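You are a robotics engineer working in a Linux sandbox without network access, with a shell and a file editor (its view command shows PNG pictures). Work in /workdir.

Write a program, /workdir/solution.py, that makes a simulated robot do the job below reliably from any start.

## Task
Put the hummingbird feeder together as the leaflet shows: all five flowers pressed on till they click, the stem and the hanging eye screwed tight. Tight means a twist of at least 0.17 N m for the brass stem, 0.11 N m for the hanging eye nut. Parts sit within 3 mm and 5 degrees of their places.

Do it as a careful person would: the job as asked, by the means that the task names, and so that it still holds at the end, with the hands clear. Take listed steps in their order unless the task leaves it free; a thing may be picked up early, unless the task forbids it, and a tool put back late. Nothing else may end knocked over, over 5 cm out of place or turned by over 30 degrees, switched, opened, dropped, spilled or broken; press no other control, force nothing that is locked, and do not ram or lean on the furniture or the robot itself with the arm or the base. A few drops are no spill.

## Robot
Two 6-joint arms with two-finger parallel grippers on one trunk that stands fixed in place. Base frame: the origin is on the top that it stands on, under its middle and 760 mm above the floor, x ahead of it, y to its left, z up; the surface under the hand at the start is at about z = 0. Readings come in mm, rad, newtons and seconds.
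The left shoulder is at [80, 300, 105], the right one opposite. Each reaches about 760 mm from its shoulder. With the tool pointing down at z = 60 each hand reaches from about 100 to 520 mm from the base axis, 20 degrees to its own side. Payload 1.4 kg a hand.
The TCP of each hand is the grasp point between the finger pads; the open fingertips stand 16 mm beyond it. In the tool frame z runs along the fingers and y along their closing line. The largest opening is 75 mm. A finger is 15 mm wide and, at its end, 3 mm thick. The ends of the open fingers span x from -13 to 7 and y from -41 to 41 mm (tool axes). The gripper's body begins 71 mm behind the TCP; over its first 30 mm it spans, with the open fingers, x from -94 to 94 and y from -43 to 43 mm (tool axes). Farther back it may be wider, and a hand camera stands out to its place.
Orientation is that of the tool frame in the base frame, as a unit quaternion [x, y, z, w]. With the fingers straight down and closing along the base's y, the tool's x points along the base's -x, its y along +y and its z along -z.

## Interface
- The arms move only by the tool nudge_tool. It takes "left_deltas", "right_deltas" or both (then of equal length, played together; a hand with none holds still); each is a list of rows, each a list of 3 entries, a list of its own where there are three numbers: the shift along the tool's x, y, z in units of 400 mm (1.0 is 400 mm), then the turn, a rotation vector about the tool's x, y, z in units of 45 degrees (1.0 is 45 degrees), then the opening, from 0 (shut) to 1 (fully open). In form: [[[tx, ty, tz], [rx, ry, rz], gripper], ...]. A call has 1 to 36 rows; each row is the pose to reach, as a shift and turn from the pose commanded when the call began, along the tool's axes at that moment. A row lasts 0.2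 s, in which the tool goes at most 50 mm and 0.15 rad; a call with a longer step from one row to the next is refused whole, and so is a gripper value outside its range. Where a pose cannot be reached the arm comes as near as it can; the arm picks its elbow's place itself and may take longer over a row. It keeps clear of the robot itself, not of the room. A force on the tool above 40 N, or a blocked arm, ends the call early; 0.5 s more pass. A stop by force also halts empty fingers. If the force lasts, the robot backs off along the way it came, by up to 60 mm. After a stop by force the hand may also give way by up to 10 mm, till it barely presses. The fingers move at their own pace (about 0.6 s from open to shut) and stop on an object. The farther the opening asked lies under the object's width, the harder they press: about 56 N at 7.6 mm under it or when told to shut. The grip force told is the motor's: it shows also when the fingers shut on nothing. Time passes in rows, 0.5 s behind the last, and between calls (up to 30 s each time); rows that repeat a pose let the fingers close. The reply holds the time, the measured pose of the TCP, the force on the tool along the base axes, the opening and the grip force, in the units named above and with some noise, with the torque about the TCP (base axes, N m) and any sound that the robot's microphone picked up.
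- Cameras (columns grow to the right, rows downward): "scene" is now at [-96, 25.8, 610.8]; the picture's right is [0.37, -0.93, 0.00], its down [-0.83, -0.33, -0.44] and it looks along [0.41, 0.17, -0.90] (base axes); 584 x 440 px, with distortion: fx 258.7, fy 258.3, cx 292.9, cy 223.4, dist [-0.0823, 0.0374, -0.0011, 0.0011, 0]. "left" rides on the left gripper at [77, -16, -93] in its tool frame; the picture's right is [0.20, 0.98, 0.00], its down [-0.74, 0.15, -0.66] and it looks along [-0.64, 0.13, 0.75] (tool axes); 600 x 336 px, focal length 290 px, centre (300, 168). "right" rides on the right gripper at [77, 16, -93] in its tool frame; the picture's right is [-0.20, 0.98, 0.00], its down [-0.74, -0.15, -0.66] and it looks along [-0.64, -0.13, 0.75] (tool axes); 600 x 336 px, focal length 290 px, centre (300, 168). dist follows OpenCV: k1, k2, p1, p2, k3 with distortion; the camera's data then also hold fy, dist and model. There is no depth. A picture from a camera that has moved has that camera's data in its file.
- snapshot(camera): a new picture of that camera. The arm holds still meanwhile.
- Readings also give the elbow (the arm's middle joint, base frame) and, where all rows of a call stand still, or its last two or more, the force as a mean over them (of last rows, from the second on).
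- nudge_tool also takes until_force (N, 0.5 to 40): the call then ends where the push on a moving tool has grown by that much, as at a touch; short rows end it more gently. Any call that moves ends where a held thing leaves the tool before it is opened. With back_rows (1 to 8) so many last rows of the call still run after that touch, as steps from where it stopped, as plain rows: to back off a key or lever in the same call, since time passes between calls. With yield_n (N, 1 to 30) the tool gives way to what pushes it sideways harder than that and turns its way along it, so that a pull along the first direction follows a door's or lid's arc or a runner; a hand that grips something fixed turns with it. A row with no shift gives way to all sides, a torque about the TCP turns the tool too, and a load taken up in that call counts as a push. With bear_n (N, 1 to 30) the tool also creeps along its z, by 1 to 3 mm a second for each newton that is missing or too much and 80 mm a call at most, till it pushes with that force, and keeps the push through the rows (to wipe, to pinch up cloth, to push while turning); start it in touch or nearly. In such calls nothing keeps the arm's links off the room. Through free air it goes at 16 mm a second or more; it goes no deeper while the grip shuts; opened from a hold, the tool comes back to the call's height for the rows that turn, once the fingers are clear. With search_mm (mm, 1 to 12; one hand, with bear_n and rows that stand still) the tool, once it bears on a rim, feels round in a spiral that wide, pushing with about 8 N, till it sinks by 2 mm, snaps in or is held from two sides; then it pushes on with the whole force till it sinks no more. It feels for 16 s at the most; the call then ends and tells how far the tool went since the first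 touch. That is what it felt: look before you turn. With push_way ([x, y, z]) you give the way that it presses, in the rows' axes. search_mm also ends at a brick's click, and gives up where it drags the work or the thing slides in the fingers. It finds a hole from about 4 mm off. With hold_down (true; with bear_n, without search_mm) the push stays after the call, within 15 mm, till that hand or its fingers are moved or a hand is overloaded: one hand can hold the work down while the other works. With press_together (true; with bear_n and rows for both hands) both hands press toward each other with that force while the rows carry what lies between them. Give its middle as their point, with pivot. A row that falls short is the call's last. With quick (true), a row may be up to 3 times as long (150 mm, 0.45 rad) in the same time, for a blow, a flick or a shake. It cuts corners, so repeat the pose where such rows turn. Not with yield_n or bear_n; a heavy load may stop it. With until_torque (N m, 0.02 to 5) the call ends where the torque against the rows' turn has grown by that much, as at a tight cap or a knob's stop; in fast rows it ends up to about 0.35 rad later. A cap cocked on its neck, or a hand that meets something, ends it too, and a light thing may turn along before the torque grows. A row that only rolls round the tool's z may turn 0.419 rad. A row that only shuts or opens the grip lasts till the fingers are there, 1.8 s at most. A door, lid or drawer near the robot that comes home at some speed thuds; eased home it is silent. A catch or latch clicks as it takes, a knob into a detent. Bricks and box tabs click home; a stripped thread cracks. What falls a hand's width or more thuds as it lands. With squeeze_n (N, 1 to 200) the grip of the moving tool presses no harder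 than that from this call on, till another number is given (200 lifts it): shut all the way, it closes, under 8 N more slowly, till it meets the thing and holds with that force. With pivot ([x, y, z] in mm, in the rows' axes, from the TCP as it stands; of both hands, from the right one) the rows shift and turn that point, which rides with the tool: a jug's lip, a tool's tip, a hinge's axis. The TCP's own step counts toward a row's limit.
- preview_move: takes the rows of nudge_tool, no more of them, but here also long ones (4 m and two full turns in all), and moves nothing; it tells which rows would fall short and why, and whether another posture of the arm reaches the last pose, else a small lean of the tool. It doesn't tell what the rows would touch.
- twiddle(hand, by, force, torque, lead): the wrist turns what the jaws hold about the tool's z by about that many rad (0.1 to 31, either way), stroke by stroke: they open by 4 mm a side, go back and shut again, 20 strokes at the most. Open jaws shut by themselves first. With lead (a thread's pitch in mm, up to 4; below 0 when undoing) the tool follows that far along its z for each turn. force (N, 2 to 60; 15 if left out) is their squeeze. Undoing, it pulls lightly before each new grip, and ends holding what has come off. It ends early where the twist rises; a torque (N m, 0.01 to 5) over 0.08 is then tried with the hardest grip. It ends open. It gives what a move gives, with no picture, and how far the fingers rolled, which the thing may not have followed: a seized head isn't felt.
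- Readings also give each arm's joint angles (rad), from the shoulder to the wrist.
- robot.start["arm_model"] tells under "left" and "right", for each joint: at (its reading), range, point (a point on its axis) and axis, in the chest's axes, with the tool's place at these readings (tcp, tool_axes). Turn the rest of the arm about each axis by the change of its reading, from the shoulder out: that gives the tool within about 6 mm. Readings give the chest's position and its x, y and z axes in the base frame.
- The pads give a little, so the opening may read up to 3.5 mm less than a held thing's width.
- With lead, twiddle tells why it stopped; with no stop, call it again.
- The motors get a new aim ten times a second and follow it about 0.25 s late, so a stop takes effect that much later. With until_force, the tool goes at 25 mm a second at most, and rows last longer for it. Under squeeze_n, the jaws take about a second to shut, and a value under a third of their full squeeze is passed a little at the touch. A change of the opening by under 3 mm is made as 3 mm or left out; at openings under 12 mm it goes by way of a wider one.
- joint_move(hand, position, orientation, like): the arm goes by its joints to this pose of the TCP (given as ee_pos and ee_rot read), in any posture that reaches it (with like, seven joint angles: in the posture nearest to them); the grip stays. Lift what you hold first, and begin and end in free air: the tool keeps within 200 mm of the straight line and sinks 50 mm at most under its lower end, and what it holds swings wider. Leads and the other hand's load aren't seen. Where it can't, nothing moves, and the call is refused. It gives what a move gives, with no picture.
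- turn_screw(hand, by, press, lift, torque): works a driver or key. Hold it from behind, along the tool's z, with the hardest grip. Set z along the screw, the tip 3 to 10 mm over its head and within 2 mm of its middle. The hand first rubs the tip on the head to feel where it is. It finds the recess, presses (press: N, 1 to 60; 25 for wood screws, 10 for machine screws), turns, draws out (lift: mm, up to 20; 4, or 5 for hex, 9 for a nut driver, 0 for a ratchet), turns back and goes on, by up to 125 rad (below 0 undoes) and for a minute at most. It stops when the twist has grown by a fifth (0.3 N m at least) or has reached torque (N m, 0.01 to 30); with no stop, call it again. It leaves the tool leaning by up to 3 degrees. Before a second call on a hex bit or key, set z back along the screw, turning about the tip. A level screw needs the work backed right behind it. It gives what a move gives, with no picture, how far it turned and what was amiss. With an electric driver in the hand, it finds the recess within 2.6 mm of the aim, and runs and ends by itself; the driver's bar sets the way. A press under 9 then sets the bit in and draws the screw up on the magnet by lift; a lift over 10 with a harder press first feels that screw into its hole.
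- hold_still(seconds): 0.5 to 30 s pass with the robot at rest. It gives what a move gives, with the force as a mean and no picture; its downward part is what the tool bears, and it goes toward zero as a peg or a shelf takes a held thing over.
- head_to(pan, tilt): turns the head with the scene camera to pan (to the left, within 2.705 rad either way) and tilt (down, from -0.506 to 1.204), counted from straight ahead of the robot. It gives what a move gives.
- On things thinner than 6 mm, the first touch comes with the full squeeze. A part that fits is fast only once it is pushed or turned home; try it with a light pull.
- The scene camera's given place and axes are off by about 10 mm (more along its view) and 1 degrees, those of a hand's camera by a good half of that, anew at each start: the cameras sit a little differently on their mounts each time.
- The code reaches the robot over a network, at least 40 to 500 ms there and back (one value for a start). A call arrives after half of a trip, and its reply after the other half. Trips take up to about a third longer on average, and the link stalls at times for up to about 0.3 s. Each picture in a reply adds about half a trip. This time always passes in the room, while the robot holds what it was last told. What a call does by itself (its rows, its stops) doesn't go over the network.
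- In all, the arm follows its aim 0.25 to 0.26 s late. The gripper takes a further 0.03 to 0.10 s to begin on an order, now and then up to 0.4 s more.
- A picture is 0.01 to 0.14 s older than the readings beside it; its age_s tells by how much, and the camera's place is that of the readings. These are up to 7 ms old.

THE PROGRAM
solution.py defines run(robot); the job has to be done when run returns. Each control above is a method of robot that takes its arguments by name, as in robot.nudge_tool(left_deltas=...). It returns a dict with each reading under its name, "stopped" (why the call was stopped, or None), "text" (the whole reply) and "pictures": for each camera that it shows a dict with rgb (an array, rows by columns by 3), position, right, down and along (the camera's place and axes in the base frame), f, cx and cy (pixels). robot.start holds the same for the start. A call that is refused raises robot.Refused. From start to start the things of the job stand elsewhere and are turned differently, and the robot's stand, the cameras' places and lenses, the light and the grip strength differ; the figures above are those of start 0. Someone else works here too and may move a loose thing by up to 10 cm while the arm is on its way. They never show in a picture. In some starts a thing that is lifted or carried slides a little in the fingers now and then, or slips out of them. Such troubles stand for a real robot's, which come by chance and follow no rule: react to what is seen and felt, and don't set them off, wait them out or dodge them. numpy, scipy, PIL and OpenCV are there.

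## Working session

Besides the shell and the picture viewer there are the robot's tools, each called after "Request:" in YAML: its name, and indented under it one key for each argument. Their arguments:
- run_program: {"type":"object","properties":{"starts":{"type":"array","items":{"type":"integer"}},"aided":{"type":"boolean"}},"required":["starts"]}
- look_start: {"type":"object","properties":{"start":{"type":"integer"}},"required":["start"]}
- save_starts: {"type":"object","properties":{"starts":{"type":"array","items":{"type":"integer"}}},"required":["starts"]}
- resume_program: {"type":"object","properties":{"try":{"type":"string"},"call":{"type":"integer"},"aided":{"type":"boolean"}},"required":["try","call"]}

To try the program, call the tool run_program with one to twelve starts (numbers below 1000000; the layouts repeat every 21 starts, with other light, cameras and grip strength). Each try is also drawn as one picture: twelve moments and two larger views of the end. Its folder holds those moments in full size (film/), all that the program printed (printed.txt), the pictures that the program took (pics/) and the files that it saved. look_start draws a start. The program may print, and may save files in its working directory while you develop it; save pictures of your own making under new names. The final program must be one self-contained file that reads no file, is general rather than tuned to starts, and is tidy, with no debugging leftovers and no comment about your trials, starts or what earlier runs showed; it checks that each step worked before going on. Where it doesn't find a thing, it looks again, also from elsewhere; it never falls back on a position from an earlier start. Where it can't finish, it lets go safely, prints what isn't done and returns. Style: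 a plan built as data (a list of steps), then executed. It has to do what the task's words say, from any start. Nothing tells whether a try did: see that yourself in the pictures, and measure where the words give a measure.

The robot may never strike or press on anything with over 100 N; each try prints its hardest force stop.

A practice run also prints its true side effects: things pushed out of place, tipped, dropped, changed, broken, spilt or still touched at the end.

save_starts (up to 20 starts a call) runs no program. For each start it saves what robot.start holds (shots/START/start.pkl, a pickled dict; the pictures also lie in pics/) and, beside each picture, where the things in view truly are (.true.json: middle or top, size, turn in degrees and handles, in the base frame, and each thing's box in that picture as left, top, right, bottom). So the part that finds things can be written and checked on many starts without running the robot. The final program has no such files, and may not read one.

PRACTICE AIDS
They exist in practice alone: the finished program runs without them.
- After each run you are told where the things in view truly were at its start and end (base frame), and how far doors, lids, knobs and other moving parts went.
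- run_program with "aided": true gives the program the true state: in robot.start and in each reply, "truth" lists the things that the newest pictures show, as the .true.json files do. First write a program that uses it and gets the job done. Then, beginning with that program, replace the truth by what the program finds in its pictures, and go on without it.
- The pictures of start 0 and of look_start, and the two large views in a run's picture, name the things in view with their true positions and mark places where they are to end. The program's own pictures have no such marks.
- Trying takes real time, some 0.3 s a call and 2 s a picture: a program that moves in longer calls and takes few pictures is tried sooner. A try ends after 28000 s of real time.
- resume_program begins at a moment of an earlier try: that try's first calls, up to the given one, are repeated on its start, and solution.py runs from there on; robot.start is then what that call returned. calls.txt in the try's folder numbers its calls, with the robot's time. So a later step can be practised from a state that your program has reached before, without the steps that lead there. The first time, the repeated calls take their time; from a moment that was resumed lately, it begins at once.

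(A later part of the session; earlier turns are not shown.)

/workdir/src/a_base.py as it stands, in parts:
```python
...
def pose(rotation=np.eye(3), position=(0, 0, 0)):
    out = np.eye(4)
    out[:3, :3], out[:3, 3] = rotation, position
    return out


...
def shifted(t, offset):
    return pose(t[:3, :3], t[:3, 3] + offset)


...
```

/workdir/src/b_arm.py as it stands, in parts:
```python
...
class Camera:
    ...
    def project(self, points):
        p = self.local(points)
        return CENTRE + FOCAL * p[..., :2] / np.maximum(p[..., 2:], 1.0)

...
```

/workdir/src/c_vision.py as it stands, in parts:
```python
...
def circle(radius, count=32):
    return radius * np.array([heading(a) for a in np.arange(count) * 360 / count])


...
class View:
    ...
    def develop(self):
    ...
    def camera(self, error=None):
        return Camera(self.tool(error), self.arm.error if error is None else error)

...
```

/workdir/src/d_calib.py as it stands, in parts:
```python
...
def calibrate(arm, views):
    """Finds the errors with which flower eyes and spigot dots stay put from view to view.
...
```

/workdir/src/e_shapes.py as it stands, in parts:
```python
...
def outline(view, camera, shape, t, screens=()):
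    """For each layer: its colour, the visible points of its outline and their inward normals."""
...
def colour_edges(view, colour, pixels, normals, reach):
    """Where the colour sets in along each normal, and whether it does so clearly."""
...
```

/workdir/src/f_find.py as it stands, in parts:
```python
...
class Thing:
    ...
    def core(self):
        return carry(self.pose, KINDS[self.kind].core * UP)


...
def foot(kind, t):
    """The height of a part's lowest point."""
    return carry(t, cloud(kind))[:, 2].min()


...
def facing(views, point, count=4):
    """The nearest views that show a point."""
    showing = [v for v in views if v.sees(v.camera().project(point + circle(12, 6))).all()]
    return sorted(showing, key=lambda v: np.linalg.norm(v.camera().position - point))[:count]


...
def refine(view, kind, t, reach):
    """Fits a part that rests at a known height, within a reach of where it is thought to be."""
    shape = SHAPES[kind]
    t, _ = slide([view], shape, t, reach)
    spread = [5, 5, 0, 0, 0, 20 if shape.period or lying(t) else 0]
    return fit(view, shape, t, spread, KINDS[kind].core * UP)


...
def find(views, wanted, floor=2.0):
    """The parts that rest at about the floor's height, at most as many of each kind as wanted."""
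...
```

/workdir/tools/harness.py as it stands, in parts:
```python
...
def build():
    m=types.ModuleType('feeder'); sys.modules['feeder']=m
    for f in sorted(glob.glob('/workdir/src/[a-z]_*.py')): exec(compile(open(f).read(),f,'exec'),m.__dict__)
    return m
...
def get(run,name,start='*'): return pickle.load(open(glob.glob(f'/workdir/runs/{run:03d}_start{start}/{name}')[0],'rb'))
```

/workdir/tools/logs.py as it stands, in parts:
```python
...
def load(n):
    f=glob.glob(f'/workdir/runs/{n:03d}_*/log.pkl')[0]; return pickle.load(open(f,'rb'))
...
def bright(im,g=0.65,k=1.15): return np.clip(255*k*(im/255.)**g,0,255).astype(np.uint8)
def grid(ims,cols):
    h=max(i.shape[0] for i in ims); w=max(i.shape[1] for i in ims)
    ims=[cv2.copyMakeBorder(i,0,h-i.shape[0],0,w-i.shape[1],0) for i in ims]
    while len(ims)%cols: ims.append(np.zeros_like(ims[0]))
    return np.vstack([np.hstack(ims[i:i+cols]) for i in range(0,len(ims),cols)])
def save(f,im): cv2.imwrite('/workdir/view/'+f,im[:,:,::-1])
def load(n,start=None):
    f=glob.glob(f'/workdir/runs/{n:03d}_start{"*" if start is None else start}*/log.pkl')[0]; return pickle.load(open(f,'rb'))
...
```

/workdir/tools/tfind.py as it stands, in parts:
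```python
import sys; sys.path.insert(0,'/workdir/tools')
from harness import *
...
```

```bash
cd /workdir; cat > tools/show.py <<'EOF'
import sys; sys.path.insert(0,'/workdir/tools')
from harness import *
from logs import *
F=build(); globals().update({k:v for k,v in F.__dict__.items() if not k.startswith('__')})
def zoom(v,items,size=300,pad=8,edges=True,text='',k=None):
    """items: (shape,pose[,screens])"""
    if not hasattr(v,'ratio'): v.develop()
    c=v.camera(); P=[];E=[np.zeros((0,2))]
    for it in items:
        for col,pts,n in outline(v,c,it[0],it[1],*it[2:]):
            p=c.project(pts); P.append(p)
            if len(p): e,g=colour_edges(v,col,p,n,2); E.append(e[g])
    P=np.concatenate(P)
    if not len(P): P=np.array([[0,0],[599,335.]])
    lo=np.maximum(P.min(0)-pad,0).astype(int); hi=np.minimum(P.max(0)+pad,[599,335]).astype(int)
    k=k or size/(hi-lo+1).max()
    im=cv2.resize(bright(v.rgb,0.6,1.2)[lo[1]:hi[1]+1,lo[0]:hi[0]+1],None,fx=k,fy=k,interpolation=cv2.INTER_CUBIC)
    for pts,col in ((P,(0,255,255)),)+(((np.concatenate(E),(0,0,255)),) if edges else ()):
        for p in pts: cv2.circle(im,tuple(int(a) for a in (p-lo+.5)*k),1,col,-1)
    im=im[::-1,::-1].copy(); cv2.putText(im,text,(3,14),0,.45,(0,0,0),2);cv2.putText(im,text,(3,14),0,.45,(255,255,255),1); return im
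EOF
cat > /tmp/t6.py <<'EOF'
import sys; sys.path.insert(0,'/workdir/tools')
from show import *
ims=[]
for run,st in ((28,19),(27,2),(28,16)):
    arm,V,T=get(run,'views.pkl',st)
    for v in V: v.develop()
    things,fits=find(V[:14],{'cup':1}); c=things[0].core(); t=pose(position=[c[0],c[1],2.5])
    for v in facing(V,c,6):
        f=refine(v,'cup',t,8); ims.append(zoom(v,[(SHAPES['cup'],f.pose)],text='%.2f d%.0f'%(f.support,np.linalg.norm(v.camera().position-c))))
save('a.png',grid(ims,6))
EOF
python /tmp/t6.py
```

```text
(no output)
```

View /workdir/view/a.png

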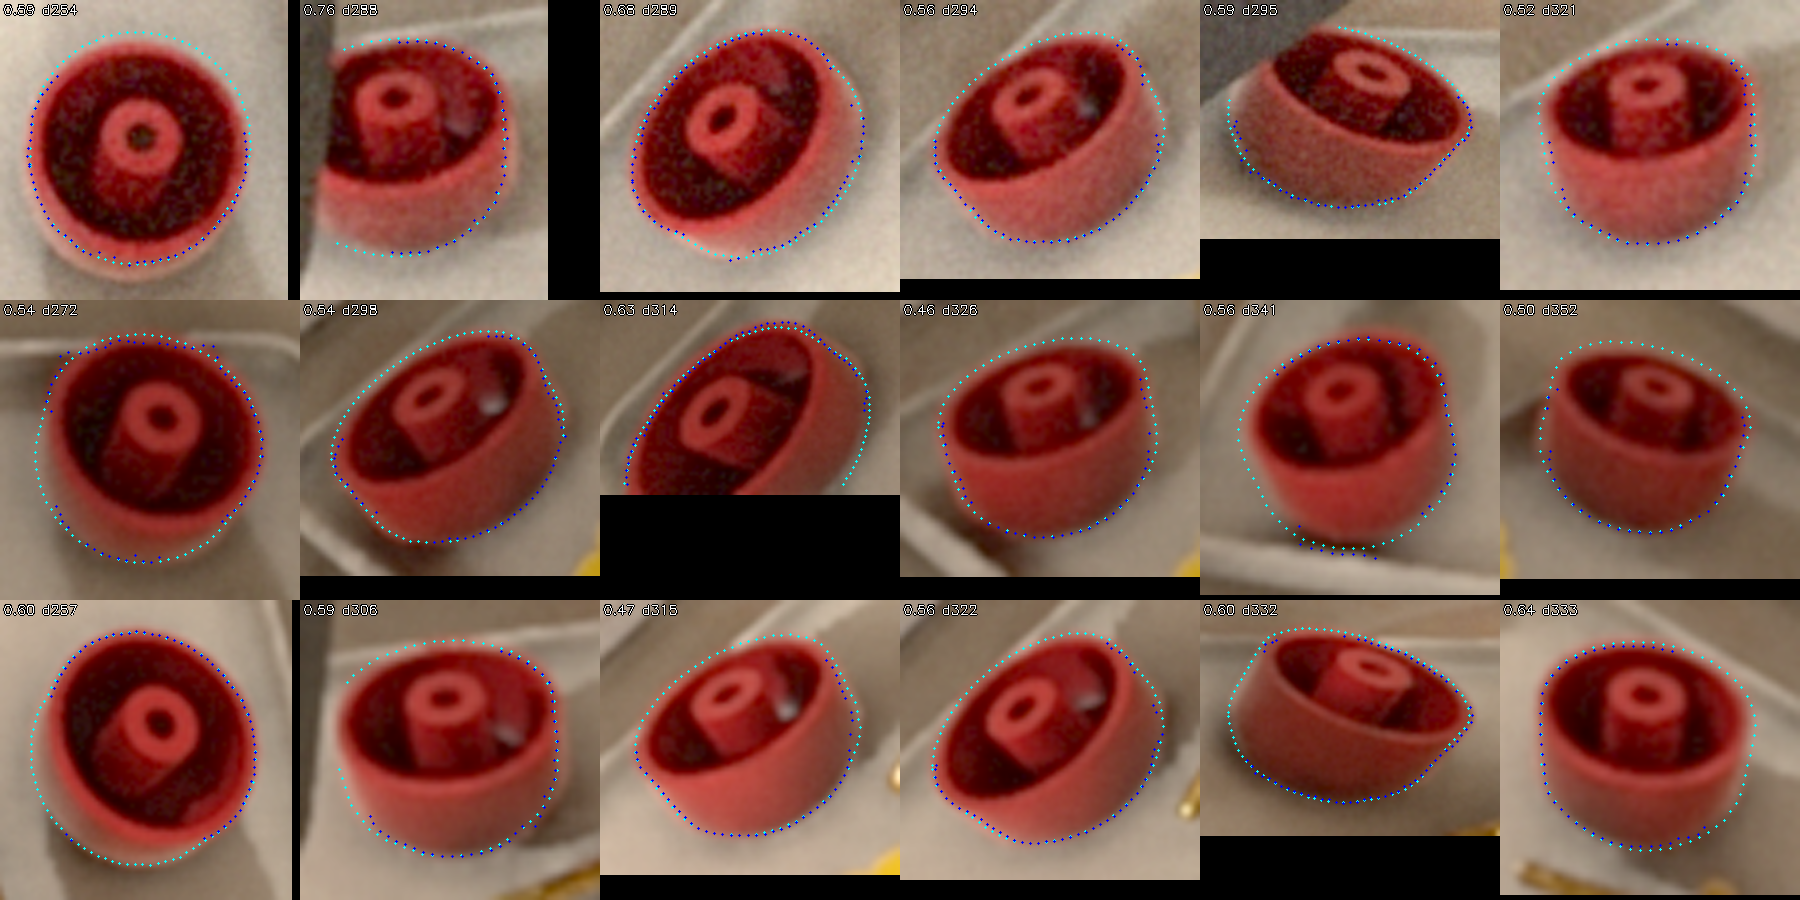

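```bash
cd /workdir; cat > /tmp/t7.py <<'EOF'
import sys; sys.path.insert(0,'/workdir/tools')
from show import *
import collections
res=collections.defaultdict(list)
for d in sorted(glob.glob('/workdir/runs/02[78]_*')):
    arm,V,T=pickle.load(open(d+'/views.pkl','rb'))
    for v in V: v.develop()
    calibrate(arm,V)
    things,fits=find(V[:14],{k:v.count for k,v in KINDS.items()})
    raw=[dict(v.ratio) for v in V]
    for cap in (9,1.0,0.8,0.6):
        for v,r in zip(V,raw):
            v.ratio={'red':np.minimum(r['red'],cap),'yellow':np.minimum(r['yellow'],cap)}
        F.sight_marks=lambda *a:([],0.)
        for t in things:
            if t.kind=='cup': t.pose=pose(position=t.core()-14*UP)
            p=shifted(t.pose,((0 if t.kind=='cover' else 3 if t.kind=='basin' else 4)-foot(t.kind,t.pose))*UP)
            for v in facing(V,t.core(),3):
                f=refine(v,t.kind,p,6); g=fit(v,SHAPES[t.kind],f.pose,[30,30,30,0,0,0]); c=v.camera().position
                d0,d1=[np.linalg.norm(Thing(t.kind,x.pose).core()-c) for x in (f,g)]
                res[t.kind,cap].append((f.support,g.support,(d0/d1-1)*KINDS[t.kind].radius*290/d0))
    F.sight_marks=sight_marks
for k in sorted(res):
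    a=np.array(res[k]); print(k,'support %.2f (min %.2f) free %.2f'%(a[:,0].mean(),a[:,0].min(),a[:,1].mean()),'px bias %.2f +- %.2f'%(np.median(a[:,2]),a[:,2].std()))
EOF
python /tmp/t7.py
```

```text
('basin', 0.6) support 0.80 (min 0.53) free 0.81 px bias 0.04 +- 0.17
('basin', 0.8) support 0.82 (min 0.52) free 0.83 px bias 0.05 +- 0.17
('basin', 1.0) support 0.82 (min 0.52) free 0.83 px bias 0.05 +- 0.18
('basin', 9) support 0.81 (min 0.52) free 0.81 px bias 0.05 +- 0.18
('cover', 0.6) support 0.82 (min 0.59) free 0.96 px bias 0.45 +- 0.49
('cover', 0.8) support 0.86 (min 0.57) free 0.96 px bias 0.42 +- 0.47
('cover', 1.0) support 0.88 (min 0.59) free 0.97 px bias 0.36 +- 0.44
('cover', 9) support 0.89 (min 0.67) free 0.97 px bias 0.30 +- 0.45
('cup', 0.6) support 0.81 (min 0.62) free 0.88 px bias -0.29 +- 0.26
('cup', 0.8) support 0.76 (min 0.52) free 0.88 px bias -0.43 +- 0.31
('cup', 1.0) support 0.72 (min 0.51) free 0.88 px bias -0.48 +- 0.29
('cup', 9) support 0.63 (min 0.46) free 0.84 px bias -0.70 +- 0.31
('flower', 0.6) support 0.82 (min 0.56) free 0.84 px bias 0.05 +- 0.09
('flower', 0.8) support 0.88 (min 0.69) free 0.88 px bias -0.00 +- 0.11
('flower', 1.0) support 0.90 (min 0.71) free 0.90 px bias -0.06 +- 0.12
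('flower', 9) support 0.84 (min 0.49) free 0.93 px bias -0.24 +- 0.15
('nut', 0.6) support 0.86 (min 0.70) free 0.86 px bias -0.09 +- 0.11
('nut', 0.8) support 0.83 (min 0.62) free 0.85 px bias -0.11 +- 0.13
('nut', 1.0) support 0.80 (min 0.60) free 0.83 px bias -0.13 +- 0.21
('nut', 9) support 0.77 (min 0.57) free 0.81 px bias -0.13 +- 0.20
('stem', 0.6) support 0.89 (min 0.80) free 0.92 px bias -0.14 +- 0.09
('stem', 0.8) support 0.86 (min 0.70) free 0.89 px bias -0.14 +- 0.12
('stem', 1.0) support 0.82 (min 0.62) free 0.86 px bias -0.17 +- 0.14
('stem', 9) support 0.75 (min 0.49) free 0.80 px bias -0.17 +- 0.15
```

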